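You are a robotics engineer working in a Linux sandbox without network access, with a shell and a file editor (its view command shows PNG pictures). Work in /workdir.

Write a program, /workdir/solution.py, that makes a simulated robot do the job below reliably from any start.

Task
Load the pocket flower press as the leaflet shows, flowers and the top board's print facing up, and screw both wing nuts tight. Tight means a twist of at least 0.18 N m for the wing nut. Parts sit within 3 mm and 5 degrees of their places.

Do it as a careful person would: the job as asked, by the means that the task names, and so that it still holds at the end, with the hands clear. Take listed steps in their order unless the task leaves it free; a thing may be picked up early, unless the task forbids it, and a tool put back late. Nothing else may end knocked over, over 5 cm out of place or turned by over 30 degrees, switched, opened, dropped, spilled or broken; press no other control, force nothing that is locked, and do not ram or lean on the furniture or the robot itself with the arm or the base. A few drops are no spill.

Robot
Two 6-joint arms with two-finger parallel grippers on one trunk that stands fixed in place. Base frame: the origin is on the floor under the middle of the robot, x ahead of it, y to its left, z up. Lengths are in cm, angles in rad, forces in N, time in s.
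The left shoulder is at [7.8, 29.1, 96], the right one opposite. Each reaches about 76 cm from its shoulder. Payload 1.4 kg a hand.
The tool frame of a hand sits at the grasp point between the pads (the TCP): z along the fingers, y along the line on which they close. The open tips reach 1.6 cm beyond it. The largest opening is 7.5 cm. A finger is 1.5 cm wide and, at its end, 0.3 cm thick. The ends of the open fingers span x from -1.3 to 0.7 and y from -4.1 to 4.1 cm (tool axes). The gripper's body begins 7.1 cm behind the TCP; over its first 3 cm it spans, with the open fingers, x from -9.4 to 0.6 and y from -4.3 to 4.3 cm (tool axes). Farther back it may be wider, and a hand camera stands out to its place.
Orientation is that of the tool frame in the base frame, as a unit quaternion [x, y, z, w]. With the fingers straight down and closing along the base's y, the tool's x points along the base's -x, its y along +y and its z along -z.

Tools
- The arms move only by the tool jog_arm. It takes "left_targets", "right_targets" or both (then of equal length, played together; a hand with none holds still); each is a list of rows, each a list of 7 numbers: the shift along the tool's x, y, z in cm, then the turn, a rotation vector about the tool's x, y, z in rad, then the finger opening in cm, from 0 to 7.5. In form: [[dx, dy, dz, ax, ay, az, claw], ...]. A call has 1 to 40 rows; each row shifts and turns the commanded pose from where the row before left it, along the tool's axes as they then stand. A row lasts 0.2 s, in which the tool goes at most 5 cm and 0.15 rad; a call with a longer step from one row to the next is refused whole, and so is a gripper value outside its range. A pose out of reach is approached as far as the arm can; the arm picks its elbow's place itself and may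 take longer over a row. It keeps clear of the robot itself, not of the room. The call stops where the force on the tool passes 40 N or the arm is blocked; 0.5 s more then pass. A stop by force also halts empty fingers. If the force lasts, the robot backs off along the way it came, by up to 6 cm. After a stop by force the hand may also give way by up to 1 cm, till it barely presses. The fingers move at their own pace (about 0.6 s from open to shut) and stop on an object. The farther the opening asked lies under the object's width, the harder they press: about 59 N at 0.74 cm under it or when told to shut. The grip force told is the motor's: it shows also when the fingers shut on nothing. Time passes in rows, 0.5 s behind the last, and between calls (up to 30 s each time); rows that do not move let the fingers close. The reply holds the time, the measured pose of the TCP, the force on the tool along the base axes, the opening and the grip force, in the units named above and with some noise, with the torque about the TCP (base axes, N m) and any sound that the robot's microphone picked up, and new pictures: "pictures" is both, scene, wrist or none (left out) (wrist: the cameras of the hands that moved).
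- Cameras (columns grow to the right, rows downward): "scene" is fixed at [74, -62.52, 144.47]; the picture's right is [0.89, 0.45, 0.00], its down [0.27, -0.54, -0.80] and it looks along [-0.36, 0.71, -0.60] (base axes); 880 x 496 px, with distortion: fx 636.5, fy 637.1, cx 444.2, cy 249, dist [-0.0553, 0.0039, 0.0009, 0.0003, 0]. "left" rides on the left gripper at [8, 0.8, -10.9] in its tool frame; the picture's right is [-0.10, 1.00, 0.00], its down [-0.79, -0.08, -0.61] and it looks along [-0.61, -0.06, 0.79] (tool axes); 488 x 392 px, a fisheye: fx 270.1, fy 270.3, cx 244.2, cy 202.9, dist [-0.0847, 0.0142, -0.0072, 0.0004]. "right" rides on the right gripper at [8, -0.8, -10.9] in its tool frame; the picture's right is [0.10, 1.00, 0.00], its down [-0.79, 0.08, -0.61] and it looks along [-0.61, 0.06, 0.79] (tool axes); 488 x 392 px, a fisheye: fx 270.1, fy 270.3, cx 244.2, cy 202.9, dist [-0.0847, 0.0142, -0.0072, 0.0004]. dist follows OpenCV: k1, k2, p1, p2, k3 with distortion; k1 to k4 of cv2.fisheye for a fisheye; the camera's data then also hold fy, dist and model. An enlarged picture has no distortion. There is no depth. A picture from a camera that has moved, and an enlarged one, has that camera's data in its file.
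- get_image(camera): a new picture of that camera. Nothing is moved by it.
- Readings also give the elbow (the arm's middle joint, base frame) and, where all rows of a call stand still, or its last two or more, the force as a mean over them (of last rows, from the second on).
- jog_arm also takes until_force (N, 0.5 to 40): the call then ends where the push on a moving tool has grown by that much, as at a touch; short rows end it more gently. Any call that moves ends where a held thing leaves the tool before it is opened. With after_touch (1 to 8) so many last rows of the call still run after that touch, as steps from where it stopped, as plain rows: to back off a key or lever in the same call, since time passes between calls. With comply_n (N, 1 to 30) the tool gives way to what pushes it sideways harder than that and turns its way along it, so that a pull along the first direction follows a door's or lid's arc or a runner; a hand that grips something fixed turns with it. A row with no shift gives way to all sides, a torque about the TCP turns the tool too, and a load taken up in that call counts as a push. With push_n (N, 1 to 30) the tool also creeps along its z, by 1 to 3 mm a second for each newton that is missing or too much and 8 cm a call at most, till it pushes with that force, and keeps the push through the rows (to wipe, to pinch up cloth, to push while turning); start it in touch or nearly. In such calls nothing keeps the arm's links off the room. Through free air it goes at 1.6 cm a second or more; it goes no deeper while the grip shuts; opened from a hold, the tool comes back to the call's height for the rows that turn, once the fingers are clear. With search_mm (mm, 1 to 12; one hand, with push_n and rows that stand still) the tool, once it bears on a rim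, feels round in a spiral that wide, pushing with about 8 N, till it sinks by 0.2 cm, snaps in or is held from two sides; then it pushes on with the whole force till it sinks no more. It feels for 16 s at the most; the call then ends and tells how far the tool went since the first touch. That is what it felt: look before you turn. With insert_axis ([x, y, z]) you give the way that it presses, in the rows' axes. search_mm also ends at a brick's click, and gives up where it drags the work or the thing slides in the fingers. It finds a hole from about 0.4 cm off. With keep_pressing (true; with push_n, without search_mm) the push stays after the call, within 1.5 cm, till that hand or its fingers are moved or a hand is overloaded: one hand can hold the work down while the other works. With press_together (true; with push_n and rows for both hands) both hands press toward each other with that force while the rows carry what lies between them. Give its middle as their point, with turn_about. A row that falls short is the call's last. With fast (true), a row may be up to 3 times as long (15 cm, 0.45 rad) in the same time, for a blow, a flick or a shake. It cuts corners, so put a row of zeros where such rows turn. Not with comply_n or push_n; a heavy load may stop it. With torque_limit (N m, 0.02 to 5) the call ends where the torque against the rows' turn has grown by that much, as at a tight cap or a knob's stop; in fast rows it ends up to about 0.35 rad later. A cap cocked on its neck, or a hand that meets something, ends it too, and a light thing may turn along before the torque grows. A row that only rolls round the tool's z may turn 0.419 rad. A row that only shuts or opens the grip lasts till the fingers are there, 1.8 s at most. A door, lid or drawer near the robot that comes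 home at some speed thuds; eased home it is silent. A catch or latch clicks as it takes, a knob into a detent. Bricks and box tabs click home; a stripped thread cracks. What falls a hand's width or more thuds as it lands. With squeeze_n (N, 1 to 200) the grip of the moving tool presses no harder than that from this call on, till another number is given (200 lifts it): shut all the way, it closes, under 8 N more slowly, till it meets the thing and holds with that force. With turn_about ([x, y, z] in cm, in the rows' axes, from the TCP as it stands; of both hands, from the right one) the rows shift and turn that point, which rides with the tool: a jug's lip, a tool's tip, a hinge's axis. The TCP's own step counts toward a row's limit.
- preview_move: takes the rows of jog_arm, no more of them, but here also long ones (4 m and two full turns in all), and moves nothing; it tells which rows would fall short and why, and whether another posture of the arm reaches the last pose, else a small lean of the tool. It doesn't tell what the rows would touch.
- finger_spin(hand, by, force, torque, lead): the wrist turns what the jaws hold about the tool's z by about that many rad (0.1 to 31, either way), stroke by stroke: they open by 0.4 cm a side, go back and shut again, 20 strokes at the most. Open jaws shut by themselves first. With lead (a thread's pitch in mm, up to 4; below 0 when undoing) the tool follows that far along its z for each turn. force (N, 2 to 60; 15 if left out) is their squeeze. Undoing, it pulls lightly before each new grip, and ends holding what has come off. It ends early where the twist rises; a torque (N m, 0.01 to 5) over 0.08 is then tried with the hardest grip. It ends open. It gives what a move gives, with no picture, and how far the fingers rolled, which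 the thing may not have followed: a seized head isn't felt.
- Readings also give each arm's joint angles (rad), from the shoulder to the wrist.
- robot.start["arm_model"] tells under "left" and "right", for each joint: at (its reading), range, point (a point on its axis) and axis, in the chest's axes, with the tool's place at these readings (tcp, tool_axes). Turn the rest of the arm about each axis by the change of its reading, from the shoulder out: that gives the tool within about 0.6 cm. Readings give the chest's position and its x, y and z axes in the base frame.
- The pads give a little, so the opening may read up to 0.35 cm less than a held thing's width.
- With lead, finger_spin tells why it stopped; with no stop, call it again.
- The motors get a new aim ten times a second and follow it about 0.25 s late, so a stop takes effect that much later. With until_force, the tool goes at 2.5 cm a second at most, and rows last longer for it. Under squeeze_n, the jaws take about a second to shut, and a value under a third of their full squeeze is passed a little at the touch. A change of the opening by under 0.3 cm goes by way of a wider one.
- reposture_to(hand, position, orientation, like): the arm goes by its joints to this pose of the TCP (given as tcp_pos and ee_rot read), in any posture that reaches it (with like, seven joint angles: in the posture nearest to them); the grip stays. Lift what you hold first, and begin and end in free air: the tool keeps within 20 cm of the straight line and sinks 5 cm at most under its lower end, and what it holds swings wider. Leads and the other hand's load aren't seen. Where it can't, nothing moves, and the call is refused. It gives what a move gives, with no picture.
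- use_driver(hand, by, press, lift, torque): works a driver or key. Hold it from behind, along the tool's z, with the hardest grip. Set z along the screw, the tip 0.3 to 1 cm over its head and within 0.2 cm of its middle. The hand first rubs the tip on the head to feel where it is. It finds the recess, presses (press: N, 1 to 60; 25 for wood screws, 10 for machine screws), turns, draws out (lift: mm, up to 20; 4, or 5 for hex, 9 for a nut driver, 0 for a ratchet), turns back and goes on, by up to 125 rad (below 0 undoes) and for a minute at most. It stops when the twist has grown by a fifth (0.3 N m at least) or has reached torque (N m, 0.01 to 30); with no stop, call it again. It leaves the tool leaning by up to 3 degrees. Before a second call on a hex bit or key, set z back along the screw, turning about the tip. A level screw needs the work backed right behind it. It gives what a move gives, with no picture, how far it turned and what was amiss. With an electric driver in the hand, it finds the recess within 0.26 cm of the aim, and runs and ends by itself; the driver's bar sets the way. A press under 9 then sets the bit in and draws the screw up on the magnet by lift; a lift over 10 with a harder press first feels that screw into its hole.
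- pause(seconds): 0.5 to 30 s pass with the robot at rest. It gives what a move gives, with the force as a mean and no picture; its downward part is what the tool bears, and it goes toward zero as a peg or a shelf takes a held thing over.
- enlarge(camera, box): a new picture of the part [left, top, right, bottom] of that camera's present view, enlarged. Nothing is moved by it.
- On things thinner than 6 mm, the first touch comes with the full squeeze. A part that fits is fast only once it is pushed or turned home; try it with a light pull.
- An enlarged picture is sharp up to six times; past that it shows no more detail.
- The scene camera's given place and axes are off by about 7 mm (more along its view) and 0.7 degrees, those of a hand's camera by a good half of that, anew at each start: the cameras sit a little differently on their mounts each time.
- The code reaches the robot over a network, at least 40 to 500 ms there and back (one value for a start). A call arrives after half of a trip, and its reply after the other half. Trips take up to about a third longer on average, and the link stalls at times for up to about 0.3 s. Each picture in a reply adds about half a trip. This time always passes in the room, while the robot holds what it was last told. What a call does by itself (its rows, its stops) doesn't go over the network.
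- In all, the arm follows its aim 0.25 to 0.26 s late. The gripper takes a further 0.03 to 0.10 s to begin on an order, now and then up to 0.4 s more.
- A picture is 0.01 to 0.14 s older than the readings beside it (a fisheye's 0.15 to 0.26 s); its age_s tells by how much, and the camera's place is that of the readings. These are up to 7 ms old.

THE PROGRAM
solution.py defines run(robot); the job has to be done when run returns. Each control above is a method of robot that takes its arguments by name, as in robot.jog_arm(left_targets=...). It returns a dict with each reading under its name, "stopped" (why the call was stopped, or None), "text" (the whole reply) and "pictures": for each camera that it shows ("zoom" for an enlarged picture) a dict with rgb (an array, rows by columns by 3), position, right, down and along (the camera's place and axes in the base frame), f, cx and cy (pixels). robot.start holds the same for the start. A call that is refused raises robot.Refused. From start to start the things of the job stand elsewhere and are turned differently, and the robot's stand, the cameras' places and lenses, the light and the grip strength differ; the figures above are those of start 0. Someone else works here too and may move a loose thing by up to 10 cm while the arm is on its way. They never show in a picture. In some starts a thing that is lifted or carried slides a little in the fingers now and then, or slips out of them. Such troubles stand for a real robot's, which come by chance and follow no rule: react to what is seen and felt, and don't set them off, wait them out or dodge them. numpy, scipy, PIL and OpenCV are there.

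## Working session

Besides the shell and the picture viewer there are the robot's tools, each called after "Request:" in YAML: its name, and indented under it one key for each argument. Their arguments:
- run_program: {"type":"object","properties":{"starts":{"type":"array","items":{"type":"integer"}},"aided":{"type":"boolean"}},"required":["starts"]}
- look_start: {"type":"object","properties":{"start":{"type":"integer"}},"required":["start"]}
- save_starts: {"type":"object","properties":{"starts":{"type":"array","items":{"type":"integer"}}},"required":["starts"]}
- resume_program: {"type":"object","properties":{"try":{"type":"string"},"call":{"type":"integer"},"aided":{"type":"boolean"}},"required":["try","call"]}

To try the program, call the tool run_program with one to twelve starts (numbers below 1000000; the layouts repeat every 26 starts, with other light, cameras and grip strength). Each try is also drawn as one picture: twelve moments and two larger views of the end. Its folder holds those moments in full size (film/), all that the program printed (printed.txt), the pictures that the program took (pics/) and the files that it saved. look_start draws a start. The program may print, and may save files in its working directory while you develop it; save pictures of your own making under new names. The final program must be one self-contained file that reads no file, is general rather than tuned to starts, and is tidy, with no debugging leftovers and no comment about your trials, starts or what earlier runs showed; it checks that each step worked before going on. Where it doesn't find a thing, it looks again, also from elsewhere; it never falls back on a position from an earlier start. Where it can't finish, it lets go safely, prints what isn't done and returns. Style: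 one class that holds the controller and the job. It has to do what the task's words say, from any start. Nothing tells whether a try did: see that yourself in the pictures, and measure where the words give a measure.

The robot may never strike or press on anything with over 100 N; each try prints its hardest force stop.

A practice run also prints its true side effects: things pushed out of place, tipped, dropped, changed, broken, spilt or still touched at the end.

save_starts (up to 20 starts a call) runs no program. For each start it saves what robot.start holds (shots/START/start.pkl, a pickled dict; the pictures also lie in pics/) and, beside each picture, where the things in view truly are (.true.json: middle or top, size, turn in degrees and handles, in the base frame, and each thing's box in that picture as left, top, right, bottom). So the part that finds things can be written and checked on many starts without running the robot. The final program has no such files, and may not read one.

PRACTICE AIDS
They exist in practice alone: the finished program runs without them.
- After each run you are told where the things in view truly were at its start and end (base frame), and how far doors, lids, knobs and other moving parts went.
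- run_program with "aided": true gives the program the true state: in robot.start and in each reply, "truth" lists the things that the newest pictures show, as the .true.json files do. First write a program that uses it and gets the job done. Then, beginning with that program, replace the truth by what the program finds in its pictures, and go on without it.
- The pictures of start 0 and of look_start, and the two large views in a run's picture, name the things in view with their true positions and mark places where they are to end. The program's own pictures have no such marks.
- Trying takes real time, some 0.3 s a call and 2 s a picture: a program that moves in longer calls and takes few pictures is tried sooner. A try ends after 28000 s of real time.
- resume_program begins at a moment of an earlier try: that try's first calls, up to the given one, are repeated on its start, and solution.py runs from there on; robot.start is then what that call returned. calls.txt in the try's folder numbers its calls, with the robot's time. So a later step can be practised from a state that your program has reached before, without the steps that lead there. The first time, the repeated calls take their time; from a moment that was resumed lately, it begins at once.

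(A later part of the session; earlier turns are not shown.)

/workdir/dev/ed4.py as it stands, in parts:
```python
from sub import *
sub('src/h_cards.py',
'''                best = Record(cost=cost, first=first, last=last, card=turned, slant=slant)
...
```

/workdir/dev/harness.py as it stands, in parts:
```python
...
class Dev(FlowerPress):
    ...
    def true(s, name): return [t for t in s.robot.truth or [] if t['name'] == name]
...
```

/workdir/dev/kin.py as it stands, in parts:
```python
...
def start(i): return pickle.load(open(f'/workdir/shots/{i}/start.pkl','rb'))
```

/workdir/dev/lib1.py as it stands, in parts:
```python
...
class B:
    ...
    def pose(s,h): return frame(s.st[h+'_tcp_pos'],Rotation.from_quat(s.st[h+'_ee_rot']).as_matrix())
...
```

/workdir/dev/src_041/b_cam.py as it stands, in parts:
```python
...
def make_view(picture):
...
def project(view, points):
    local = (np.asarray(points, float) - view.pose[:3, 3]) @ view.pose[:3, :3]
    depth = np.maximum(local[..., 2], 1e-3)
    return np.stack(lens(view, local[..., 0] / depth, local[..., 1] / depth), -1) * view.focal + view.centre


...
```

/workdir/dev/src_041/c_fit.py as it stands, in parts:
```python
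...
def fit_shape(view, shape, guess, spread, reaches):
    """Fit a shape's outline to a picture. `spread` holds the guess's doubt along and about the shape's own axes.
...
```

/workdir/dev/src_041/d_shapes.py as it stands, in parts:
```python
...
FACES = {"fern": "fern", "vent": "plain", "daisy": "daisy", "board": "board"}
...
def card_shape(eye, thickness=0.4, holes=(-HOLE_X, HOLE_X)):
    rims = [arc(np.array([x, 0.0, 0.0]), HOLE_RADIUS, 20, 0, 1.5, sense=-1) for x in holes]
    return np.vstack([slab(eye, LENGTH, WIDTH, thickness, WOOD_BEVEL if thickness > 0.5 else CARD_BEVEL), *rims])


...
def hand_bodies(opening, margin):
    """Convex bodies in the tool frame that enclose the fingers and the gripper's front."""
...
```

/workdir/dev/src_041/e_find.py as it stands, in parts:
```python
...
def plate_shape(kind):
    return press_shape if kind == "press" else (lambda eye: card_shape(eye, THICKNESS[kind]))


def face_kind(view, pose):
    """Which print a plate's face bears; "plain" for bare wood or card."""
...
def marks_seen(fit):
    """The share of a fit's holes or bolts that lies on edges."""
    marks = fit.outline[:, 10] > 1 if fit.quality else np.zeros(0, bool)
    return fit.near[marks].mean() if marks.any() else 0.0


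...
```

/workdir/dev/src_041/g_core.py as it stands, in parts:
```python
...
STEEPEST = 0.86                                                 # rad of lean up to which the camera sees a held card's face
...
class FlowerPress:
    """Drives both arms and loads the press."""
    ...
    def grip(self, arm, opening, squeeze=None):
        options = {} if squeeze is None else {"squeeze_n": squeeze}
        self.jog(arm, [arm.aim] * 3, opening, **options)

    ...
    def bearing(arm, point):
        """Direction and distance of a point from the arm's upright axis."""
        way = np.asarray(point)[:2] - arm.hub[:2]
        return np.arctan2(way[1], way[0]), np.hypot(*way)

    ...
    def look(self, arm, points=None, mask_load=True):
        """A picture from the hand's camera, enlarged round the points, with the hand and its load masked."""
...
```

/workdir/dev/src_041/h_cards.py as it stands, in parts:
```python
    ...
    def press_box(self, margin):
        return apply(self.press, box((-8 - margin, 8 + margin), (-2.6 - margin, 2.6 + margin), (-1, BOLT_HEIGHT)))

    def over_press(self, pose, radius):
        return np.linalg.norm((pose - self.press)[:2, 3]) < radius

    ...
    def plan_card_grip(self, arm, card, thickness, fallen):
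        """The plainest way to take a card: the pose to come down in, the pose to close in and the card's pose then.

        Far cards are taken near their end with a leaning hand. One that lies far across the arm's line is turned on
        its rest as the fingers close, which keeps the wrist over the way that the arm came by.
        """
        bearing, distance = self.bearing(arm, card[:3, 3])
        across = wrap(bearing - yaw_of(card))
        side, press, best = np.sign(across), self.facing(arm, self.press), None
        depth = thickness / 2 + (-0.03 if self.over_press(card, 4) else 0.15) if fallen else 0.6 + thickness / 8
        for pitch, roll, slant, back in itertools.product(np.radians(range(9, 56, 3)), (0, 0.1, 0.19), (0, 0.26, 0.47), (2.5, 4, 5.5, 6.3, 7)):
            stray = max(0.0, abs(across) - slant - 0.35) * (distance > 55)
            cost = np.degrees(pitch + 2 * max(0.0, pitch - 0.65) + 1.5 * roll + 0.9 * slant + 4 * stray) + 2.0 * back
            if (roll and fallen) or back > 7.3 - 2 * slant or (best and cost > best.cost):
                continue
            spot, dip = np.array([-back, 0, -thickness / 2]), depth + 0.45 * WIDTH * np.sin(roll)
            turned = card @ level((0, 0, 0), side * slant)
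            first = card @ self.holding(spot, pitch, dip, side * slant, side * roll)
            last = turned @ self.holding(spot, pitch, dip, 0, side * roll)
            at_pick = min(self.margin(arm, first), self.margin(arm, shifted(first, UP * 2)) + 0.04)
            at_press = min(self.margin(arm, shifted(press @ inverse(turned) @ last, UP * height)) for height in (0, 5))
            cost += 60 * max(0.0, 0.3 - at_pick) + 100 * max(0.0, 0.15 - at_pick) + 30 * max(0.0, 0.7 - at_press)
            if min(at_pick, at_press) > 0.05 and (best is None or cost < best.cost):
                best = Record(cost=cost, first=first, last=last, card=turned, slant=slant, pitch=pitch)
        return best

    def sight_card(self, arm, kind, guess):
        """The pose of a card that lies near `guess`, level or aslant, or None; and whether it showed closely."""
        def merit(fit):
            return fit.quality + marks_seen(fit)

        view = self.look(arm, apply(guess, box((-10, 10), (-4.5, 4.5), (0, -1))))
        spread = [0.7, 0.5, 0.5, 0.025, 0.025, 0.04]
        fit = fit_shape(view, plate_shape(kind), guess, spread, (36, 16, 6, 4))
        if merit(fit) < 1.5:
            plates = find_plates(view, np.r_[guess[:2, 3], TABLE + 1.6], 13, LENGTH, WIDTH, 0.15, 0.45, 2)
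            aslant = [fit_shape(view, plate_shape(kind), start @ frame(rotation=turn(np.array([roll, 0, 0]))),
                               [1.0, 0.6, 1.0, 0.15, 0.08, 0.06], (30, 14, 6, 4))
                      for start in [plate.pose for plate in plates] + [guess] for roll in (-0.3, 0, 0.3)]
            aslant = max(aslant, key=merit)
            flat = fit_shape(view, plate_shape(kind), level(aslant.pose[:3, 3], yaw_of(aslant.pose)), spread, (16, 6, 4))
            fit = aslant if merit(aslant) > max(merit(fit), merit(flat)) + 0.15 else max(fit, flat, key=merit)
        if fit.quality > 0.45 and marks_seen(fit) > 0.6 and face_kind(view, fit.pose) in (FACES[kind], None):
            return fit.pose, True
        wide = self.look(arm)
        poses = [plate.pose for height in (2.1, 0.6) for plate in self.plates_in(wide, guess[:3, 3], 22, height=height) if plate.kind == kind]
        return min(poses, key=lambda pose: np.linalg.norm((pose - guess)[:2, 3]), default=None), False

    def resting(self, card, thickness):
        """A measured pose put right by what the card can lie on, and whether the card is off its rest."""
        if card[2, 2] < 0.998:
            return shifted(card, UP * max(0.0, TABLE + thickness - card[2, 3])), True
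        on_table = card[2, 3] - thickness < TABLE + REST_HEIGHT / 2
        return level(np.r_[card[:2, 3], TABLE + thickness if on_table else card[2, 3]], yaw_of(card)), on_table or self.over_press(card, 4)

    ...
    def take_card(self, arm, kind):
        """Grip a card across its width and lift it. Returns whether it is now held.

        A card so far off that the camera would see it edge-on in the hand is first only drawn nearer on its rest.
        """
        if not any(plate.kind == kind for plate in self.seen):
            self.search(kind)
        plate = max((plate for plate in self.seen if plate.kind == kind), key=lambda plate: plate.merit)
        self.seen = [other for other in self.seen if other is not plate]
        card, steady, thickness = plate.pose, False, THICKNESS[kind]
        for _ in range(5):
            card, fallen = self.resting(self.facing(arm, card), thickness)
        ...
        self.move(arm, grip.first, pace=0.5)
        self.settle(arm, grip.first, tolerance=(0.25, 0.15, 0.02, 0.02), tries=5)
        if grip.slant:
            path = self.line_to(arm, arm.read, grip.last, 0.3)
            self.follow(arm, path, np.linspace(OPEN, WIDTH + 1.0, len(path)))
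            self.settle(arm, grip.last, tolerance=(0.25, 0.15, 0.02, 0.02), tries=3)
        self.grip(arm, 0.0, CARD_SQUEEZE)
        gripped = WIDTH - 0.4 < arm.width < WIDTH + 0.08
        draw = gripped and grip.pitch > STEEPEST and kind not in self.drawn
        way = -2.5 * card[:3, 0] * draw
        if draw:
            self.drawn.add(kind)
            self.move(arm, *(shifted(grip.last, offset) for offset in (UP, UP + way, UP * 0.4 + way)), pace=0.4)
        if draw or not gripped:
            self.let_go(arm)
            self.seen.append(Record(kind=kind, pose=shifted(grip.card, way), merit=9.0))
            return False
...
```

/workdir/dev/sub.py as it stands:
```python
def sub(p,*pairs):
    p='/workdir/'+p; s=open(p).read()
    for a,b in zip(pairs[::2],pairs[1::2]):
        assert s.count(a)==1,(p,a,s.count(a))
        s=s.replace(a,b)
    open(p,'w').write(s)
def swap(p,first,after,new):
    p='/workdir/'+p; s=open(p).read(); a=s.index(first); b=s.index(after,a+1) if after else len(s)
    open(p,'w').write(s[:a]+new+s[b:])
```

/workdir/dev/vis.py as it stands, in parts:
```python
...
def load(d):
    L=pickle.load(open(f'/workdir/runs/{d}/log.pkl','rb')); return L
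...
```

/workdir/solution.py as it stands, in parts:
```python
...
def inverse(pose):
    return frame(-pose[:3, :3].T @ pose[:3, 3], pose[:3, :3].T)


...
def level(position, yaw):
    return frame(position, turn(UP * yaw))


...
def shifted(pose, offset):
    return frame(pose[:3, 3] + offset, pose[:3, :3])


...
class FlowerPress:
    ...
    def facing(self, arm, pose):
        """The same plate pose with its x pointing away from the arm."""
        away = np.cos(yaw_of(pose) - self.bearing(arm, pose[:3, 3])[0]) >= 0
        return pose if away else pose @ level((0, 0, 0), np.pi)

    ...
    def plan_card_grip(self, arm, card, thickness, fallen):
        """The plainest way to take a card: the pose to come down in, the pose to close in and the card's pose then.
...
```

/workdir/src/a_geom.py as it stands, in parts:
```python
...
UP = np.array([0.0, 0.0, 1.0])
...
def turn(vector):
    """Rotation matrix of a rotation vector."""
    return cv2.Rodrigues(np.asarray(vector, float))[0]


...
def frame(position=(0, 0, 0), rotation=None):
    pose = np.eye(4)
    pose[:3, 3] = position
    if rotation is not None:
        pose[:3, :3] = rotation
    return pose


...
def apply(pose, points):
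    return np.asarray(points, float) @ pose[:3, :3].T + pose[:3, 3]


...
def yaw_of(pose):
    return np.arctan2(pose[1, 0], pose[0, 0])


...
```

View /tmp/a.png

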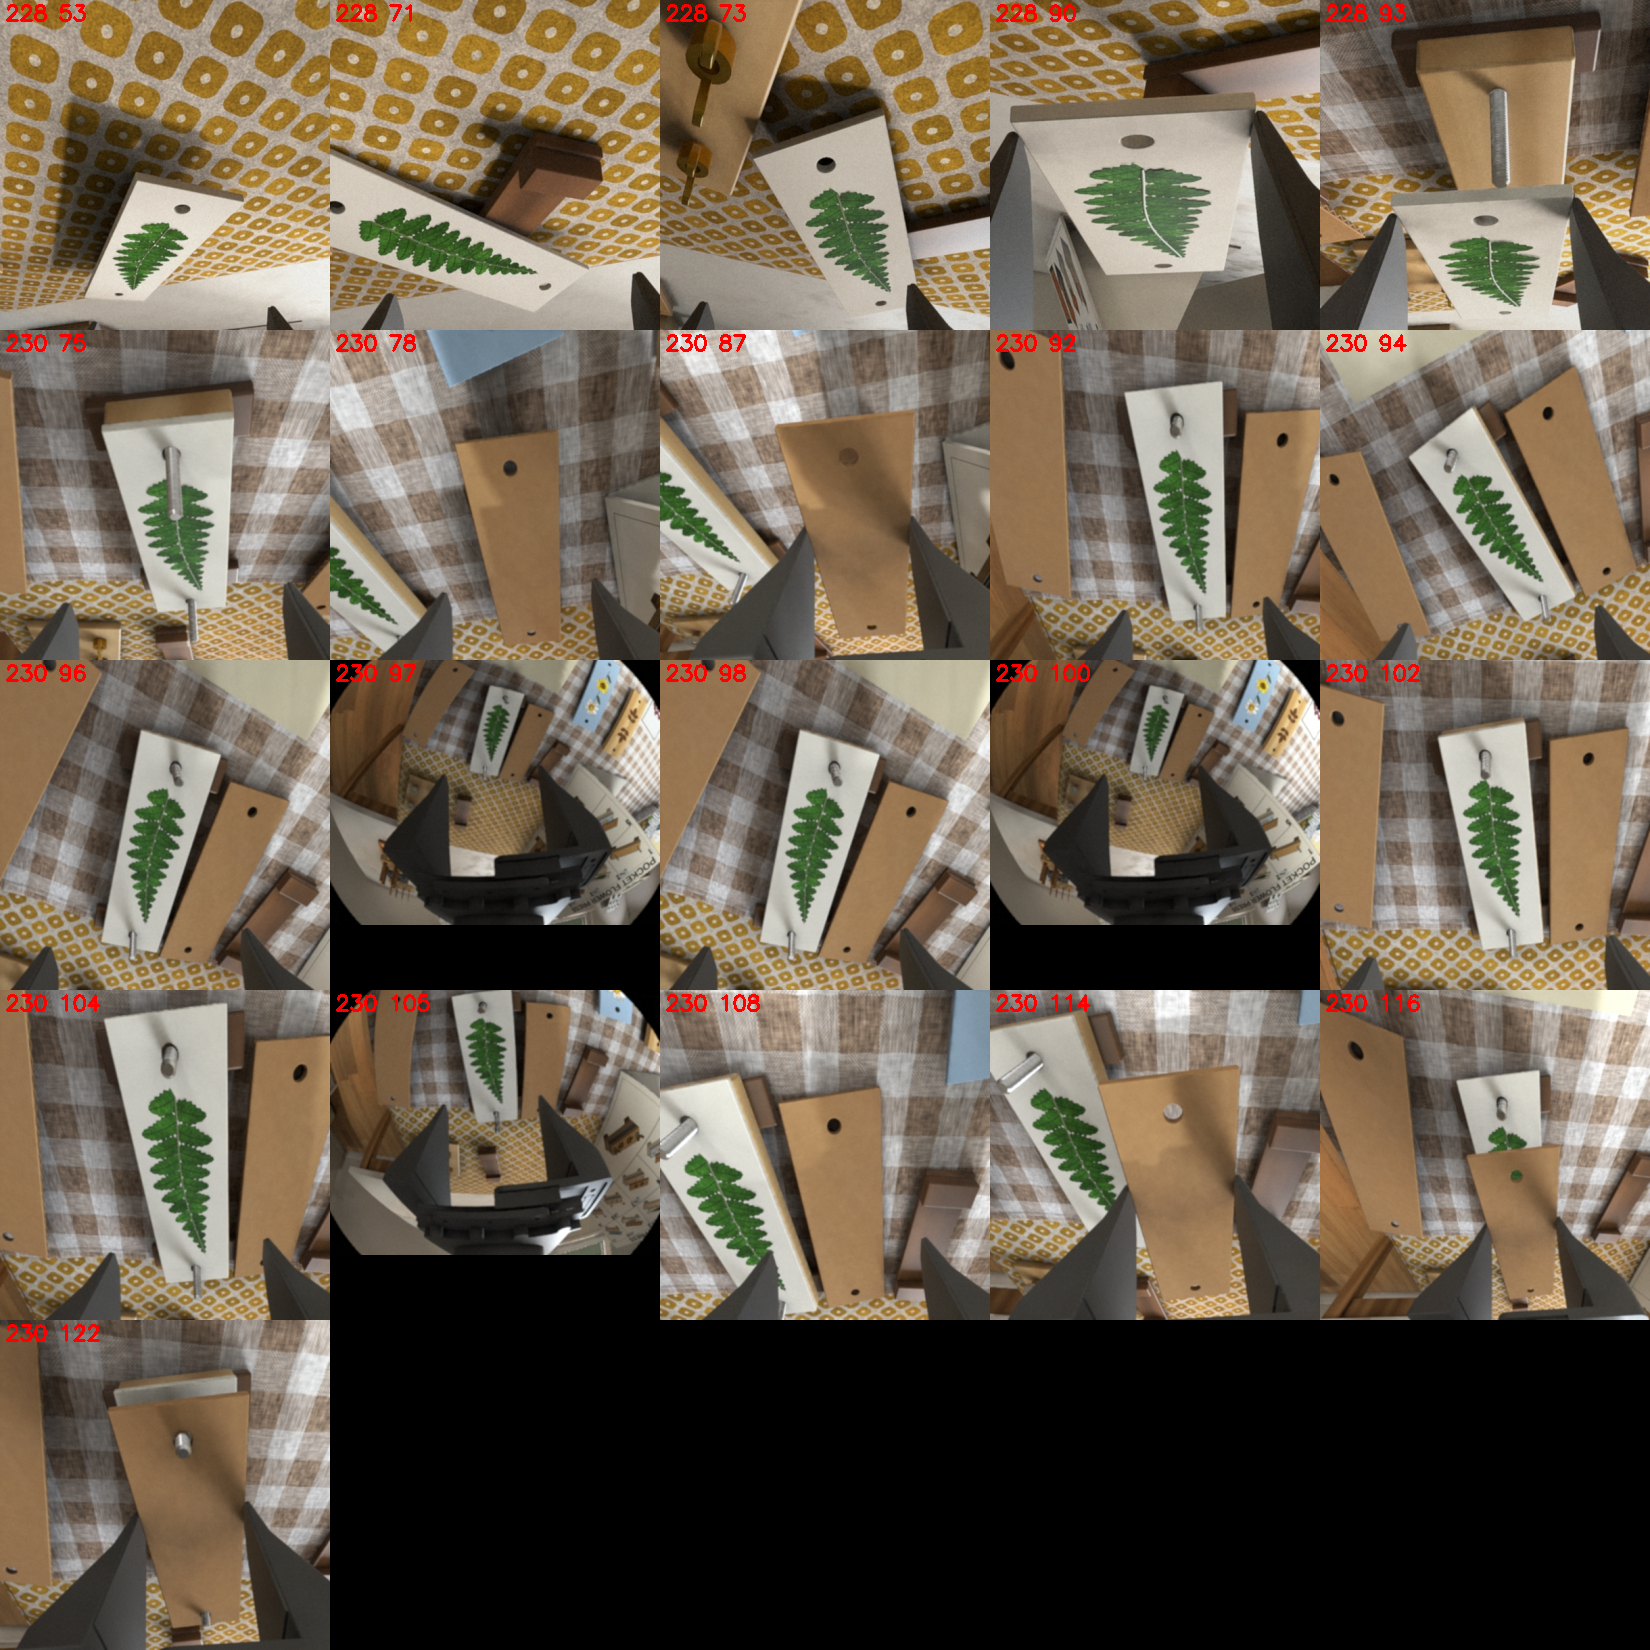

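```bash
cd /workdir && cat > /tmp/plan2.py <<'E'
import sys,pickle,glob,json,numpy as np
sys.path.insert(0,'/workdir')
import solution as S
class R: pass
for k in range(26):
    r=R(); r.start=pickle.load(open(f'/workdir/shots/{k}/start.pkl','rb'))
    c=S.FlowerPress(r)
    things={}
    for f in glob.glob(f'/workdir/shots/{k}/**/*.true.json',recursive=True):
        j=json.load(open(f)); j=j if isinstance(j,list) else j.get('things',j)
        for t in j: things[t['name']]=t
    if k==0: print(things.get('fern blotter'))
    if 'fern blotter' not in things or 'pocket press base' not in things: print(k,'-'); continue
    f,p=things['fern blotter'],things['pocket press base']
    key=[q for q in f if 'turn' in q][0]
    c.press=S.level((*p['middle'][:2],S.TABLE+S.BASE_TOP),np.radians(p[key]))
    card=c.facing(c.left,S.level((*f['middle'][:2],78.0),np.radians(f[key])))
    out=[]
    for it in range(2):
        g=c.plan_card_grip(c.left,card,0.4,False)
        if g is None: out.append(None); break
        q=S.inverse(g.card)@g.last
        out.append(f"d{c.bearing(c.left,card[:3,3])[1]:.1f} pitch {np.degrees(g.pitch):.0f} slant {g.slant:.2f} tcp_x {q[0,3]:.1f} roll {np.degrees(np.arcsin(q[2,1])):.0f}")
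        if g.pitch<0.65: break
        card=S.shifted(g.card,-2.5*card[:3,0])
    print(k,f['middle'][:2],f[key],*out,sep=' | ')
E
python /tmp/plan2.py; cat src/c_fit.py | sed -n '/^def fit_shape/,$p'; sed -n '/def travel/,/^    def [a-z_]*(/p;/def viewpoint/,/^    def [a-z_]*(/p;/def look(/,/^    def [a-z_]*(/p;/def grip(/,/^    def [a-z_]*(/p;/def within_reach/,/^    def [a-z_]*(/p;/def move(/,/^    def [a-z_]*(/p' src/g_core.py; grep -n "^def hand_pose" -A8 src/*.py;  grep -n "^def plate_shape" -A8 src/*.py; grep -n "^def card_shape" -A22 src/*.py; grep -n "^def marks_seen" -A8 src/*.py;  grep -n "^def face_kind" -A25 src/*.py; grep -n "^TABLE\|^LENGTH\|^BOLT\|^THICK\|^FACES\|^HOLE" src/*.py
```

```text
{'name': 'fern blotter', 'centre': [62.3, -2.9, 77.8], 'size': [16.0, 5.2, 0.4], 'yaw': -16.0, 'tilt': 0, 'foot_top_z': [77.6, 78.0], 'box': [173, 260, 180, 303]}
def fit_shape(view, shape, guess, spread, reaches):
    """Fit a shape's outline to a picture. `spread` holds the guess's doubt along and about the shape's own axes.

    Returns the pose, the share of the outline that lies on edges, the share that shows, and the matched edges.
    """
    information, pose = np.diag(1 / np.square(spread)), guess
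    for reach in reaches:
        whole = shape(apply(inverse(pose), view.pose[:3, 3]))
        edges = edge_profiles(view, whole, pose, reach)
        if edges is None:
            return Record(pose=guess, quality=0.0, shown=0.0)
        slopes, offsets, merit, outline = edges
        pull, weight = step_between(pose, guess), outline[:, 10]
        step, near, miss, _ = solve_edges(slopes[:, :6], offsets, merit, weight, information, pull, 700 if reach > 5 else 0)
        pose = nudged(pose, step)
    return Record(pose=pose, quality=near @ weight / weight.sum(), shown=len(outline) / len(whole),
                  outline=outline, near=near, miss=miss, slopes=slopes)
    def move(self, arm, *goals, opening=None, pace=1.0):
        """Go through true tool poses in straight lines."""
        path = [arm.read]
        for goal in goals:
            path += self.line_to(arm, path[-1], goal, pace)
        return self.follow(arm, path[1:], opening)

    @staticmethod
    def wound(arm, pose, axis, angle):
    def grip(self, arm, opening, squeeze=None):
        options = {} if squeeze is None else {"squeeze_n": squeeze}
        self.jog(arm, [arm.aim] * 3, opening, **options)

    @staticmethod
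    def bearing(arm, point):
    def within_reach(self, arm, pose):
        """The pose, drawn toward the arm's axis as far as needed to reach it."""
        inward = unit((arm.hub - pose[:3, 3]) * [1, 1, 0])
        for step in np.arange(0, 25, 0.5):
            if self.margin(arm, shifted(pose, inward * step)) > 0.03:
                return shifted(pose, inward * step)
        return pose

    def travel(self, arm, goal, opening=None):
    def travel(self, arm, goal, opening=None):
        """Go to a pose over the things on the table; a wide swing is made with the arm drawn in."""
        def raised(pose):
            return self.within_reach(arm, shifted(pose, UP * max(0.0, CARRY - pose[2, 3])))

        start = self.aimed(arm)
        if np.linalg.norm((goal - start)[:2, 3]) < 2.0:
            return self.move(arm, goal, opening=opening)
        (first, near), (last, far) = self.bearing(arm, start[:3, 3]), self.bearing(arm, goal[:3, 3])
        stops = [raised(start)] if start[2, 3] < CARRY - 0.5 else []
        if abs(last - first) > 0.35:
            halfway = forward(arm, (arm.aim + joints_for(arm, goal)[0]) / 2)
            distance = max(min(near, far) - 16 * min(abs(last - first), 0.7), 27.0)
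            stops.append(self.within_reach(arm, frame(self.polar(arm, (first + last) / 2, distance, max(CARRY + 1, halfway[2, 3])), halfway[:3, :3])))
        stops += [raised(goal), goal] if goal[2, 3] < CARRY - 0.5 else [goal]
        return self.move(arm, *stops, opening=opening) and self.trim(arm)

    def park(self, arm):
    def look(self, arm, points=None, mask_load=True):
        """A picture from the hand's camera, enlarged round the points, with the hand and its load masked."""
        area = None
        if points is not None:
            camera = Record(**{**vars(arm.camera), "pose": self.tool(arm) @ arm.mount})
            pixels = np.clip(project(camera, points), 0, camera.size)
            middle, half = (pixels.min(0) + pixels.max(0)) / 2, max(np.ptp(pixels, axis=0).max() / 2, 42)
            area = [*np.maximum(middle - half, 0).tolist(), *np.minimum(middle + half, camera.size).tolist()]
        reply = self.robot.enlarge(camera=arm.side, box=area) if area else self.robot.get_image(camera=arm.side)
        view = make_view(reply["pictures"]["zoom" if area else arm.side])
        self.note_joints(arm, joints_for(arm, view.pose @ inverse(arm.given_mount))[0])
        view.joints, view.given_focal, view.opening = self.linked(arm), view.focal, arm.width
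        self.posed(arm, view)
        for body in hand_bodies(arm.width, 0.12 if arm.calibrated else 0.3):
            cover(view, apply(view.tool, body))
        if arm.held and mask_load:
            self.mask_load(arm, view)
        return view

    @staticmethod
    def mask_load(arm, view):
    def viewpoint(self, arm, target, swing, pitch, roll, distance, sight=(-0.33, 0, 1)):
        """A hand pose from which the target shows along `sight` (tool axes), or None if the arm can't get there."""
        heading = self.bearing(arm, target)[0] + swing
        for lean in np.arange(pitch, 0.7, 0.05):
            pose = hand_pose((0, 0, 0), heading, lean, roll)
            pose[:3, 3] = target - apply(pose, np.array([8.0, 0, -11]) + distance * unit(np.array(sight)))
            hanging = pose[2, 3] - apply(pose @ arm.held.pose, np.vstack(arm.held.bodies))[:, 2].min() if arm.held else 0.0
            pose[2, 3] = max(pose[2, 3], CARRY, CARRY - 2 + hanging)
            if self.margin(arm, pose) > 0.1:
                return pose
        return None

    def press_outline(self, eye):
src/a_geom.py:80:def hand_pose(position, heading=0.0, pitch=0.0, roll=0.0):
src/a_geom.py-81-    """Tool pose with the fingers down, leaning by `pitch` toward `heading`, the camera behind them."""
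src/a_geom.py-82-    rotation = turn(UP * heading) @ turn([roll, 0, 0]) @ turn([0, -pitch, 0])
src/a_geom.py-83-    return frame(position, rotation @ np.diag([-1.0, 1.0, -1.0]))
src/a_geom.py-84-
src/a_geom.py-85-
src/a_geom.py-86-def angle_about(axis, a, b):
src/a_geom.py-87-    return np.arctan2(axis @ np.cross(a, b), a @ b - (a @ axis) * (b @ axis))
src/a_geom.py-88-
src/e_find.py:79:def plate_shape(kind):
src/e_find.py-80-    return press_shape if kind == "press" else (lambda eye: card_shape(eye, THICKNESS[kind]))
src/e_find.py-81-
src/e_find.py-82-
src/e_find.py-83-def face_kind(view, pose):
src/e_find.py-84-    """Which print a plate's face bears; "plain" for bare wood or card."""
src/e_find.py-85-    face = print_shares(view, pose)
src/e_find.py-86-    if face is None:
src/e_find.py-87-        return None
src/d_shapes.py:67:def card_shape(eye, thickness=0.4, holes=(-HOLE_X, HOLE_X)):
src/d_shapes.py-68-    rims = [arc(np.array([x, 0.0, 0.0]), HOLE_RADIUS, 20, 0, 1.5, sense=-1) for x in holes]
src/d_shapes.py-69-    return np.vstack([slab(eye, LENGTH, WIDTH, thickness, WOOD_BEVEL if thickness > 0.5 else CARD_BEVEL), *rims])
src/d_shapes.py-70-
src/d_shapes.py-71-
src/d_shapes.py-72-def drum(radius, low, high, count=12):
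src/d_shapes.py-73-    return np.vstack([arc(UP * height, radius, count)[:, :3] for height in (low, high)])
src/d_shapes.py-74-
src/d_shapes.py-75-
src/d_shapes.py-76-def drum_edges(eye, radius, height):
src/d_shapes.py-77-    return np.vstack([arc(np.zeros(3), radius, 48, 0, 0.8), arc(-UP * height, radius, 48, 0, 0.5, facing=eye, limit=0.3),
src/d_shapes.py-78-                      cylinder_sides(eye, -UP * height, radius, height, 0.7, 0.12)])
src/d_shapes.py-79-
src/d_shapes.py-80-
src/d_shapes.py-81-def washer_shape(eye):
src/d_shapes.py-82-    return np.vstack([drum_edges(eye, WASHER_RADIUS, WASHER), arc(np.zeros(3), 0.35, 16, 0, 1.5, sense=-1)])
src/d_shapes.py-83-
src/d_shapes.py-84-
src/d_shapes.py-85-def threaded_washer(eye):
src/d_shapes.py-86-    """A washer with the bolt standing in its hole."""
src/d_shapes.py-87-    return unhidden(drum_edges(eye, WASHER_RADIUS, WASHER), eye, prism(drum(BOLT_RADIUS + 0.05, 0, 0)[:12, :2], 0, 0.65))
src/d_shapes.py-88-
src/d_shapes.py-89-
src/e_find.py:97:def marks_seen(fit):
src/e_find.py-98-    """The share of a fit's holes or bolts that lies on edges."""
src/e_find.py-99-    marks = fit.outline[:, 10] > 1 if fit.quality else np.zeros(0, bool)
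src/e_find.py-100-    return fit.near[marks].mean() if marks.any() else 0.0
src/e_find.py-101-
src/e_find.py-102-
src/e_find.py-103-def identify(view, guess, spread):
src/e_find.py-104-    """Name and place the plate that lies about at `guess`, or return None."""
src/e_find.py-105-    fits = {kind: fit_shape(view, plate_shape(kind), guess, spread, (10, 4, 3)) for kind in ("press", "vent", "board")}
src/e_find.py:83:def face_kind(view, pose):
src/e_find.py-84-    """Which print a plate's face bears; "plain" for bare wood or card."""
src/e_find.py-85-    face = print_shares(view, pose)
src/e_find.py-86-    if face is None:
src/e_find.py-87-        return None
src/e_find.py-88-    if face.green > 0.22:
src/e_find.py-89-        return "fern"
src/e_find.py-90-    if face.yellow > 0.05 and face.border[2] < 0.25:
src/e_find.py-91-        return "daisy"
src/e_find.py-92-    if face.border[2] > 0.12:
src/e_find.py-93-        return "board" if face.leaves > 0.2 else "plain" if face.plain > 0.88 else None
src/e_find.py-94-    return None
src/e_find.py-95-
src/e_find.py-96-
src/e_find.py-97-def marks_seen(fit):
src/e_find.py-98-    """The share of a fit's holes or bolts that lies on edges."""
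src/e_find.py-99-    marks = fit.outline[:, 10] > 1 if fit.quality else np.zeros(0, bool)
src/e_find.py-100-    return fit.near[marks].mean() if marks.any() else 0.0
src/e_find.py-101-
src/e_find.py-102-
src/e_find.py-103-def identify(view, guess, spread):
src/e_find.py-104-    """Name and place the plate that lies about at `guess`, or return None."""
src/e_find.py-105-    fits = {kind: fit_shape(view, plate_shape(kind), guess, spread, (10, 4, 3)) for kind in ("press", "vent", "board")}
src/e_find.py-106-    best = max(fits, key=lambda kind: fits[kind].quality + 0.3 * marks_seen(fits[kind]))
src/e_find.py-107-    face = face_kind(view, fits[best].pose)
src/e_find.py-108-    kind = ("press" if best == "press" else "vent") if face == "plain" else face
src/d_shapes.py:4:TABLE = 76.0
src/d_shapes.py:5:LENGTH, WIDTH = 16.0, 5.2
src/d_shapes.py:6:HOLE_X, HOLE_RADIUS = 6.6, 0.385
src/d_shapes.py:9:THICKNESS = {"fern": 0.4, "vent": 0.4, "daisy": 0.4, "board": 1.0}
src/d_shapes.py:10:FACES = {"fern": "fern", "vent": "plain", "daisy": "daisy", "board": "board"}Traceback (most recent call last):
  File "/tmp/plan2.py", line 15, in <module>
    key=[q for q in f if 'turn' in q][0]
        ~~~~~~~~~~~~~~~~~~~~~~~~~~~~~^^^
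IndexError: list index out of range
```

```bash
cd /workdir && sed -i "s/key=\[q for q in f if 'turn' in q\]\[0\]/key='yaw'/; s/\['middle'\]/['centre']/g" /tmp/plan2.py && python /tmp/plan2.py; sed -n 1,40p src/d_shapes.py; grep -n "def hand_bodies" -A22 src/*.py; grep -n "^def make_view" -A22 src/*.py; grep -n "^def print_shares" -A26 src/*.py; grep -n "^def edge_profiles" -A32 src/*.py
```

```text
{'name': 'fern blotter', 'centre': [62.3, -2.9, 77.8], 'size': [16.0, 5.2, 0.4], 'yaw': -16.0, 'tilt': 0, 'foot_top_z': [77.6, 78.0], 'box': [173, 260, 180, 303]}
0 | [62.3, -2.9] | -16.0 | d65.2 pitch 30 slant 0.00 tcp_x -6.9 roll 0
1 | [69.6, -7.4] | -51.0 | d73.8 pitch 51 slant 0.00 tcp_x -8.0 roll 0 | d71.5 pitch 45 slant 0.00 tcp_x -7.9 roll 0
2 | [60.9, -2.6] | -42.0 | d63.8 pitch 24 slant 0.00 tcp_x -7.5 roll 0
3 | [64.4, -8.9] | -21.0 | d70.2 pitch 39 slant 0.00 tcp_x -7.8 roll 0 | d67.7 pitch 33 slant 0.00 tcp_x -7.7 roll 0
4 | [55.9, -8.5] | -29.0 | d63.0 pitch 24 slant 0.00 tcp_x -6.8 roll 0
5 | [63.8, -13.3] | -43.0 | d72.2 pitch 42 slant 0.00 tcp_x -7.9 roll 0 | d69.7 pitch 36 slant 0.00 tcp_x -7.7 roll 0
6 | [65.9, 10.7] | -41.0 | d62.9 pitch 24 slant 0.00 tcp_x -7.5 roll 0
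7 | [63.6, -4.9] | -49.0 | d67.4 pitch 33 slant 0.00 tcp_x -7.7 roll 0
8 | [63.9, -7.0] | -39.0 | d68.7 pitch 36 slant 0.00 tcp_x -7.0 roll 0
9 | [64.5, -3.8] | -54.0 | d67.6 pitch 36 slant 0.26 tcp_x -7.0 roll 0
10 | [60.0, -4.2] | -42.0 | d63.9 pitch 24 slant 0.00 tcp_x -7.5 roll 0
11 | [66.9, -11.0] | -26.0 | d73.4 pitch 45 slant 0.00 tcp_x -7.9 roll 0 | d70.9 pitch 39 slant 0.00 tcp_x -7.8 roll 0
12 | [65.6, -14.3] | -22.0 | d74.3 pitch 48 slant 0.00 tcp_x -8.0 roll 0 | d71.9 pitch 42 slant 0.00 tcp_x -7.9 roll 0
13 | [63.3, -11.8] | -50.0 | d70.9 pitch 39 slant 0.00 tcp_x -7.8 roll 0 | d68.5 pitch 36 slant 0.00 tcp_x -7.7 roll 0
14 | [55.7, -10.1] | -50.0 | d63.9 pitch 24 slant 0.00 tcp_x -7.5 roll 0
15 | [63.4, 1.2] | -47.0 | d64.2 pitch 27 slant 0.00 tcp_x -7.5 roll 0
16 | [67.9, -7.1] | -62.0 | d72.2 pitch 48 slant 0.26 tcp_x -7.3 roll 0 | d70.0 pitch 39 slant 0.00 tcp_x -7.8 roll 0
17 | [66.7, -4.3] | -80.0 | d69.7 pitch 42 slant 0.47 tcp_x -6.8 roll 11 | d68.2 pitch 36 slant 0.26 tcp_x -7.0 roll 0
18 | [58.7, -8.9] | -37.0 | d65.5 pitch 27 slant 0.00 tcp_x -7.5 roll 0
19 | [68.8, -0.8] | -71.0 | d69.9 pitch 45 slant 0.47 tcp_x -7.2 roll 0 | d68.2 pitch 36 slant 0.00 tcp_x -7.7 roll 0
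20 | [61.6, -10.4] | -85.0 | d68.7 pitch 45 slant 0.47 tcp_x -7.2 roll 0 | d67.1 pitch 36 slant 0.26 tcp_x -6.2 roll 0
21 | [57.2, -5.1] | -28.0 | d62.1 pitch 21 slant 0.00 tcp_x -6.7 roll 0
22 | [57.5, -12.0] | -34.0 | d66.5 pitch 30 slant 0.00 tcp_x -7.6 roll 0
23 | [67.1, -13.5] | -43.0 | d75.0 pitch 48 slant 0.00 tcp_x -8.0 roll 0 | d72.5 pitch 42 slant 0.00 tcp_x -7.9 roll 0
24 | [63.1, -11.9] | -48.0 | d70.8 pitch 39 slant 0.00 tcp_x -7.8 roll 0 | d68.4 pitch 36 slant 0.00 tcp_x -7.0 roll 0
25 | [60.2, -4.7] | -45.0 | d64.4 pitch 27 slant 0.00 tcp_x -6.8 roll 0


# The kit's measures in cm. Each shape's origin is the middle of its top face, x along its length.
TABLE = 76.0
LENGTH, WIDTH = 16.0, 5.2
HOLE_X, HOLE_RADIUS = 6.6, 0.385
BASE_TOP, BASE_PLATE, BOLT_HEIGHT, BOLT_RADIUS = 2.2, 1.4, 3.6, 0.3
REST_HEIGHT = 1.6
THICKNESS = {"fern": 0.4, "vent": 0.4, "daisy": 0.4, "board": 1.0}
FACES = {"fern": "fern", "vent": "plain", "daisy": "daisy", "board": "board"}
LAYERS = ["fern", "vent", "daisy", "vent", "board"]
BOARD_ON = 2.0                                                  # a stack higher than this has the top board on it
WOOD_BEVEL, CARD_BEVEL = 0.1, 0.02
WASHER, WASHER_RADIUS = 0.4, 1.1
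HUB, HUB_RADIUS, WING_HALF = 0.8, 0.68, 0.14
WING = np.array([(0.62, -0.65), (1.1, -0.37), (1.69, 0.31), (1.63, 0.9), (1.4, 1.07), (1.08, 1.02), (0.88, 0.9), (0.55, 0.0)])
SIDE_LEAFLETS = np.array([[(1.98, 0.3), (2.16, 0.6), (2.14, 1.15), (2.0, 1.47), (1.67, 1.39), (1.24, 1.02), (1.1, 0.55), (1.2, 0.2)],
                          [(3.39, 0.73), (3.42, 1.15), (3.28, 1.61), (2.85, 1.46), (2.5, 1.15), (2.34, 0.79), (2.34, 0.46), (2.45, 0.28)]])
TIP_LEAFLET = np.array([(3.48, -0.46), (3.7, -0.5), (4.38, -0.26), (4.7, 0.08), (4.34, 0.48), (4.04, 0.66), (3.76, 0.72), (3.46, 0.62)])
LEAF_SPOTS, BARE_SPOTS = [(1.6, 0.75), (2.95, 0.9), (3.9, 0.0)], [(0.0, 0.9), (0.5, 1.3), (4.3, 1.3), (4.9, 0.8)]


def bolt_shape(eye, x, bare_from=0.0, weight=2.0):
    foot = np.array([x, 0.0, bare_from])
    tip = np.array([x, 0.0, BOLT_HEIGHT])
    away = tip - eye
    steep = abs(away[2]) > np.hypot(*away[:2])
    edges = [arc(tip - UP * 0.1, BOLT_RADIUS, 20, 0, weight, facing=away) if steep
             else arc(tip, BOLT_RADIUS - 0.1, 16, 0, weight, facing=away, limit=0.4)]
    if np.hypot(*away[:2]) > 0.12 * abs(away[2]) and bare_from < BOLT_HEIGHT - 0.3:
        edges.append(cylinder_sides(eye, foot, BOLT_RADIUS, BOLT_HEIGHT - 0.1 - bare_from, weight / 2))
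    return np.vstack(edges)


def bare_bolt(eye):
    """The end of a bolt, with the origin at its tip."""
    return np.vstack([cylinder_sides(eye, -UP, BOLT_RADIUS, 0.85, 1.0, 0.07), arc(np.zeros(3), 0.19, 20)])


def sprig_edges():
src/d_shapes.py:118:def hand_bodies(opening, margin):
src/d_shapes.py-119-    """Convex bodies in the tool frame that enclose the fingers and the gripper's front."""
src/d_shapes.py-120-    bodies = [box((-9.4, 0.7), (-6.3, 6.3), (-6.3 + margin, -11.0))]
src/d_shapes.py-121-    for side in (1, -1):
src/d_shapes.py-122-        inner = opening / 2 - margin
src/d_shapes.py-123-        rings = [box((-back - margin, 0.7 + margin), (side * inner, side * (opening / 2 + out + margin)), (z,))
src/d_shapes.py-124-                 for back, out, z in ((0.7, 0.3, 1.5 + margin), (2.8, 0.6, -1.3), (6.0, 2.3, -5.2), (7.0, 2.3, -7.0))]
src/d_shapes.py-125-        bodies += [np.vstack(pair) for pair in zip(rings, rings[1:])]
src/d_shapes.py-126-    return bodies
src/d_shapes.py-127-
src/d_shapes.py-128-
src/d_shapes.py-129-# A small part's outline, its origin's height over its underside, the height at which it is pinched, its width there,
src/d_shapes.py-130-# the ways it may be turned, and its bulk.
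src/d_shapes.py-131-PARTS = {"washer": Record(shape=washer_shape, height=WASHER, spot=-WASHER / 2, width=2 * WASHER_RADIUS,
src/d_shapes.py-132-                          turns=[np.eye(3)] + [turn(axis) for axis in arc(np.zeros(3), 0.5, 8)[:, :3]], bodies=[drum(1.2, -0.45, 0.05)]),
src/d_shapes.py-133-         "nut": Record(shape=nut_shape, height=HUB, spot=0.0, width=2 * HUB_RADIUS, turns=[turn(UP * np.pi * k / 14) for k in range(14)],
src/d_shapes.py-134-                       bodies=[drum(0.76, -0.85, 0.05)] + [
src/d_shapes.py-135-                           np.array([(side * x * 1.04, y, z) for x, z in WING for y in (-0.22, 0.22)]) for side in (1, -1)])}
src/b_cam.py:20:def make_view(picture):
src/b_cam.py-21-    axes = np.column_stack([picture["right"], picture["down"], picture["along"]])
src/b_cam.py-22-    return Record(pose=frame(picture["position"], Rotation.from_matrix(axes).as_matrix()),
src/b_cam.py-23-                  focal=np.array([picture["f"], picture.get("fy", picture["f"])]),
src/b_cam.py-24-                  centre=np.array([picture["cx"], picture["cy"]]), model=picture.get("model"),
src/b_cam.py-25-                  dist=picture.get("dist"), size=np.array(picture["rgb"].shape[1::-1]),
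src/b_cam.py-26-                  image=picture["rgb"].astype(np.float32) + 12, hidden=None)
src/b_cam.py-27-
src/b_cam.py-28-
src/b_cam.py-29-def tones(logarithms):
src/b_cam.py-30-    """Brightness, redness and yellowness from the logarithms of red, green and blue."""
src/b_cam.py-31-    return logarithms @ np.float32([[0.25, 1.8, 0.0], [0.5, -1.8, 1.5], [0.25, 0.0, -1.5]])
src/b_cam.py-32-
src/b_cam.py-33-
src/b_cam.py-34-def project(view, points):
src/b_cam.py-35-    local = (np.asarray(points, float) - view.pose[:3, 3]) @ view.pose[:3, :3]
src/b_cam.py-36-    depth = np.maximum(local[..., 2], 1e-3)
src/b_cam.py-37-    return np.stack(lens(view, local[..., 0] / depth, local[..., 1] / depth), -1) * view.focal + view.centre
src/b_cam.py-38-
src/b_cam.py-39-
src/b_cam.py-40-def cover(view, corners):
src/b_cam.py-41-    """Mark the pixels behind a convex body as hidden."""
src/b_cam.py-42-    corners = np.asarray(corners, float)
src/e_find.py:62:def print_shares(view, pose):
src/e_find.py-63-    """How much of a plate's face is greener or yellower than its own border, and how dark the board's leaves show."""
src/e_find.py-64-    xs, ys = np.arange(-5.4, 5.5, 0.1), np.arange(-2.3, 2.31, 0.1)
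src/e_find.py-65-    patch, valid = top_down(view, pose, xs, ys)
src/e_find.py-66-    rim = np.abs(ys) > 2.05
src/e_find.py-67-    valid = valid[~rim] & valid[rim].all(0)
src/e_find.py-68-    if valid.mean() < 0.3:
src/e_find.py-69-        return None
src/e_find.py-70-    border = ndimage.median_filter(np.median(patch[rim], 0), (11, 1), mode="nearest")
src/e_find.py-71-    light, red, yellow = (patch[~rim] - border)[valid].T
src/e_find.py-72-    x, y = (np.abs(a[valid]) for a in np.meshgrid(xs, ys[~rim]))
src/e_find.py-73-    leaf, bare = (np.any([np.hypot(x - a, y - b) < 0.25 for a, b in spots], 0) for spots in (LEAF_SPOTS, BARE_SPOTS))
src/e_find.py-74-    leaves = np.percentile(light[bare], 40) - np.percentile(light[leaf], 60) if leaf.any() and bare.any() else 0.0
src/e_find.py-75-    return Record(green=np.mean((red < -0.2) & (light < -0.1)), yellow=np.mean((yellow > 0.7) & (red > 0)), leaves=leaves,
src/e_find.py-76-                  plain=np.mean((np.abs(red) < 0.15) & (np.abs(yellow) < 0.2)), border=np.median(border, 0))
src/e_find.py-77-
src/e_find.py-78-
src/e_find.py-79-def plate_shape(kind):
src/e_find.py-80-    return press_shape if kind == "press" else (lambda eye: card_shape(eye, THICKNESS[kind]))
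src/e_find.py-81-
src/e_find.py-82-
src/e_find.py-83-def face_kind(view, pose):
src/e_find.py-84-    """Which print a plate's face bears; "plain" for bare wood or card."""
src/e_find.py-85-    face = print_shares(view, pose)
src/e_find.py-86-    if face is None:
src/e_find.py-87-        return None
src/e_find.py-88-    if face.green > 0.22:
src/c_fit.py:73:def edge_profiles(view, outline, pose, reach):
src/c_fit.py-74-    """Edge strength across each outline point, and how the point moves across its edge with pose and focal length."""
src/c_fit.py-75-    def pixels(points, at=pose):
src/c_fit.py-76-        return project(view, apply(at, points))
src/c_fit.py-77-
src/c_fit.py-78-    points = outline[:, :3]
src/c_fit.py-79-    here = pixels(points)
src/c_fit.py-80-    tangent = unit(pixels(points + 0.01 * outline[:, 3:6]) - here)
src/c_fit.py-81-    normal = tangent[:, ::-1] * [1, -1]
src/c_fit.py-82-    scale = np.sum((pixels(points + 0.01 * outline[:, 6:9]) - here) * normal, 1) / 0.01
src/c_fit.py-83-    normal *= np.where(scale < 0, -1, 1)[:, None]
src/c_fit.py-84-    seen = np.all((here > 3) & (here < view.size - 4), 1)
src/c_fit.py-85-    if view.hidden is not None:
src/c_fit.py-86-        seen &= sample(view.hidden, here[None])[0] < 0.05
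src/c_fit.py-87-    if seen.sum() < 4:
src/c_fit.py-88-        return None
src/c_fit.py-89-    slopes = np.column_stack([np.sum((pixels(points, nudged(pose, step)) - here) * normal, 1) / 1e-3
src/c_fit.py-90-                              for step in np.eye(6) * 1e-3] + [np.sum((here - view.centre) * normal, 1)])
src/c_fit.py-91-    here, tangent, normal, scale, slopes, outline = (a[seen] for a in (here, tangent, normal, scale, slopes, outline))
src/c_fit.py-92-    margin = 16
src/c_fit.py-93-    offsets = np.arange(-reach - margin, reach + margin + 1)
src/c_fit.py-94-    grid = here[:, None] + normal[:, None] * offsets[None, :, None]
src/c_fit.py-95-    profile = np.mean([sample(view.image, grid + tangent[:, None] * k) for k in (-2, -1, 0, 1, 2)], 0)
src/c_fit.py-96-    change = ndimage.gaussian_filter1d(profile, 1.0, axis=1, order=1)
src/c_fit.py-97-    surround = ndimage.gaussian_filter1d(profile, 4.0, axis=1)
src/c_fit.py-98-    contrast = np.linalg.norm(tones(change / surround), axis=2)
src/c_fit.py-99-    steepness = contrast * surround.mean(2)
src/c_fit.py-100-    strength = contrast ** 2 / (contrast ** 2 + 0.03 ** 2)
src/c_fit.py-101-    if view.hidden is not None:
src/c_fit.py-102-        strength *= sample(view.hidden, grid) < 0.05
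src/c_fit.py-103-    total = np.cumsum(strength, 1)
src/c_fit.py-104-    band = np.clip(outline[:, 9] * np.abs(scale), 2, margin - 5).astype(int)[:, None]
src/c_fit.py-105-    index = np.arange(margin, margin + 2 * reach + 1)[None].repeat(len(here), 0)
```

```bash
cd /workdir && python - <<'E'
import sys; sys.path.insert(0,'dev')
from sub import *
sub('src/h_cards.py',"card=turned, slant=slant, pitch=pitch)","card=turned, slant=slant, awkward=roll > 0 or pitch > STEEPEST)",
"draw = gripped and grip.pitch > STEEPEST and kind not in self.drawn","draw = gripped and grip.awkward and kind not in self.drawn",
"A card so far off that the camera would see it edge-on in the hand is first only drawn nearer on its rest.",
"A card so far off that the hand must lean steeply or sideways is first only drawn nearer on its rest.",
"""        return min(poses, key=lambda pose: np.linalg.norm((pose - guess)[:2, 3]), default=None), False
""","""        if not poses and self.over_press(guess, 7):
            return self.leaning_card(self.look(arm, self.press_box(3.0)), kind), True
        return min(poses, key=lambda pose: np.linalg.norm((pose - guess)[:2, 3]), default=None), False

    def leaning_card(self, view, kind):
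        \"\"\"The pose of a card that has fallen against the bolts or the stack's side, or None.\"\"\"
        stands = ((1.6, self.stack + 2.2, 1.0), (1.0, self.stack + 2.4, 0.7), (3.2, 0.2, 1.0), (4.2, -0.4, 0.6))
        guesses = [self.press @ frame((0, side * out, height), turn(UP * yaw) @ turn([-side * roll, 0, 0]))
                   for out, height, roll in stands for side in (1, -1) for yaw in (-0.2, 0, 0.2)]
        fits = [fit_shape(view, plate_shape(kind), guess, [1.2, 0.7, 0.7, 0.2, 0.08, 0.08], (40, 16, 6, 4)) for guess in guesses]
        fit = max(fits, key=lambda fit: (fit.quality + marks_seen(fit)) * fit.shown)
        return fit.pose if fit.quality > 0.6 and marks_seen(fit) > 0.6 and face_kind(view, fit.pose) == FACES[kind] else None
""")
E
grep -n "grip.pitch" src/*.py; cat src/*.py > /tmp/cand.py; cat > /tmp/lean.py <<'E'
import sys,pickle,json,numpy as np,cv2,time
sys.path.insert(0,'/tmp')
import cand as S
class R: pass
r=R(); r.start=pickle.load(open('/workdir/shots/17/start.pkl','rb'))
c=S.FlowerPress(r)
ims=[]
for n in (100,103,106,110,112,115,118,120):
    p=json.load(open(f'/workdir/runs/041_start225/pics/{n}_zoom.json')); im=cv2.imread(f'/workdir/runs/041_start225/pics/{n}_zoom.png'); p['rgb']=im[...,::-1]
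    v=S.make_view(p)
    c.press=S.level((43.7,5.8,78.2),np.radians(-44))
    t=time.time(); pose=c.leaning_card(v,'fern'); t=time.time()-t
    print(n,round(t,1),None if pose is None else (pose[:3,3].round(1),np.degrees(S.yaw_of(pose)).round(),pose[:3,2].round(2)))
    if pose is not None:
        for q in S.project(v,S.apply(pose,S.card_shape(S.apply(S.inverse(pose),v.pose[:3,3]))[:,:3])): cv2.circle(im,tuple(int(a) for a in q),1,(0,0,255),-1)
        card,fallen=c.resting(c.facing(c.left,pose),0.4); g=c.plan_card_grip(c.left,card,0.4,fallen)
        print('   grip',None if g is None else (round(g.cost),g.slant,g.awkward,g.first[:3,3].round(1),g.first[:3,2].round(2),[S.apply(g.first,b)[:,2].min().round(1) for b in S.hand_bodies(6.7,0)]))
    ims.append(cv2.resize(im,(400,400)))
cv2.imwrite('/tmp/a.png',np.vstack([np.hstack(ims[:4]),np.hstack(ims[4:])]))
E
python /tmp/lean.py; cat dev/build.sh; wc -l dev/e20* dev/e22*; cat dev/e20*
```

```text
100 4.1 (array([45.1,  6.5, 80.6]), np.float64(-56.0), array([0.49, 0.56, 0.67]))
   grip (23, 0, np.False_, array([44.1,  9.6, 80.7]), array([-0.3 , -0.78, -0.55]), [np.float64(79.5), np.float64(77.0), np.float64(78.4), np.float64(79.3), np.float64(81.9), np.float64(83.4), np.float64(85.6)])
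103 4.0 (array([45.1,  6.4, 80.4]), np.float64(-56.0), array([0.49, 0.56, 0.67]))
   grip (23, 0, np.False_, array([44.1,  9.5, 80.5]), array([-0.3 , -0.78, -0.55]), [np.float64(79.3), np.float64(76.8), np.float64(78.2), np.float64(79.1), np.float64(81.7), np.float64(83.3), np.float64(85.4)])
106 3.7 (array([45.2,  6.3, 80.5]), np.float64(-56.0), array([0.5 , 0.56, 0.66]))
   grip (23, 0, np.False_, array([44.2,  9.5, 80.6]), array([-0.3 , -0.78, -0.55]), [np.float64(79.3), np.float64(76.9), np.float64(78.2), np.float64(79.2), np.float64(81.8), np.float64(83.3), np.float64(85.4)])
110 4.1 (array([45.2,  6.3, 80.5]), np.float64(-56.0), array([0.49, 0.56, 0.67]))
   grip (23, 0, np.False_, array([44.2,  9.5, 80.6]), array([-0.3 , -0.78, -0.55]), [np.float64(79.4), np.float64(76.9), np.float64(78.3), np.float64(79.3), np.float64(81.8), np.float64(83.4), np.float64(85.5)])
112 3.6 (array([45.3,  6.5, 80.5]), np.float64(-55.0), array([0.49, 0.56, 0.66]))
   grip (23, 0, np.False_, array([44.3,  9.6, 80.5]), array([-0.3 , -0.78, -0.55]), [np.float64(79.3), np.float64(76.9), np.float64(78.2), np.float64(79.1), np.float64(81.7), np.float64(83.3), np.float64(85.4)])
115 3.9 (array([45.2,  6.4, 80.5]), np.float64(-56.0), array([0.49, 0.56, 0.67]))
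   grip (23, 0, np.False_, array([44.2,  9.5, 80.6]), array([-0.3 , -0.78, -0.55]), [np.float64(79.4), np.float64(76.9), np.float64(78.3), np.float64(79.2), np.float64(81.8), np.float64(83.3), np.float64(85.5)])
118 3.7 (array([45.2,  6.4, 80.5]), np.float64(-56.0), array([0.49, 0.56, 0.67]))
   grip (23, 0, np.False_, array([44.2,  9.6, 80.6]), array([-0.3 , -0.78, -0.55]), [np.float64(79.4), np.float64(76.9), np.float64(78.2), np.float64(79.2), np.float64(81.8), np.float64(83.3), np.float64(85.5)])
120 3.7 None
#!/bin/sh
cd /workdir; cat src/[a-y]_*.py dev/harness.py dev/$1.py > solution.py; python -m py_compile solution.py
  2 dev/e20.py
  2 dev/e22.py
  4 total
def run(robot):
    s=Dev(robot); go(s,0)
```

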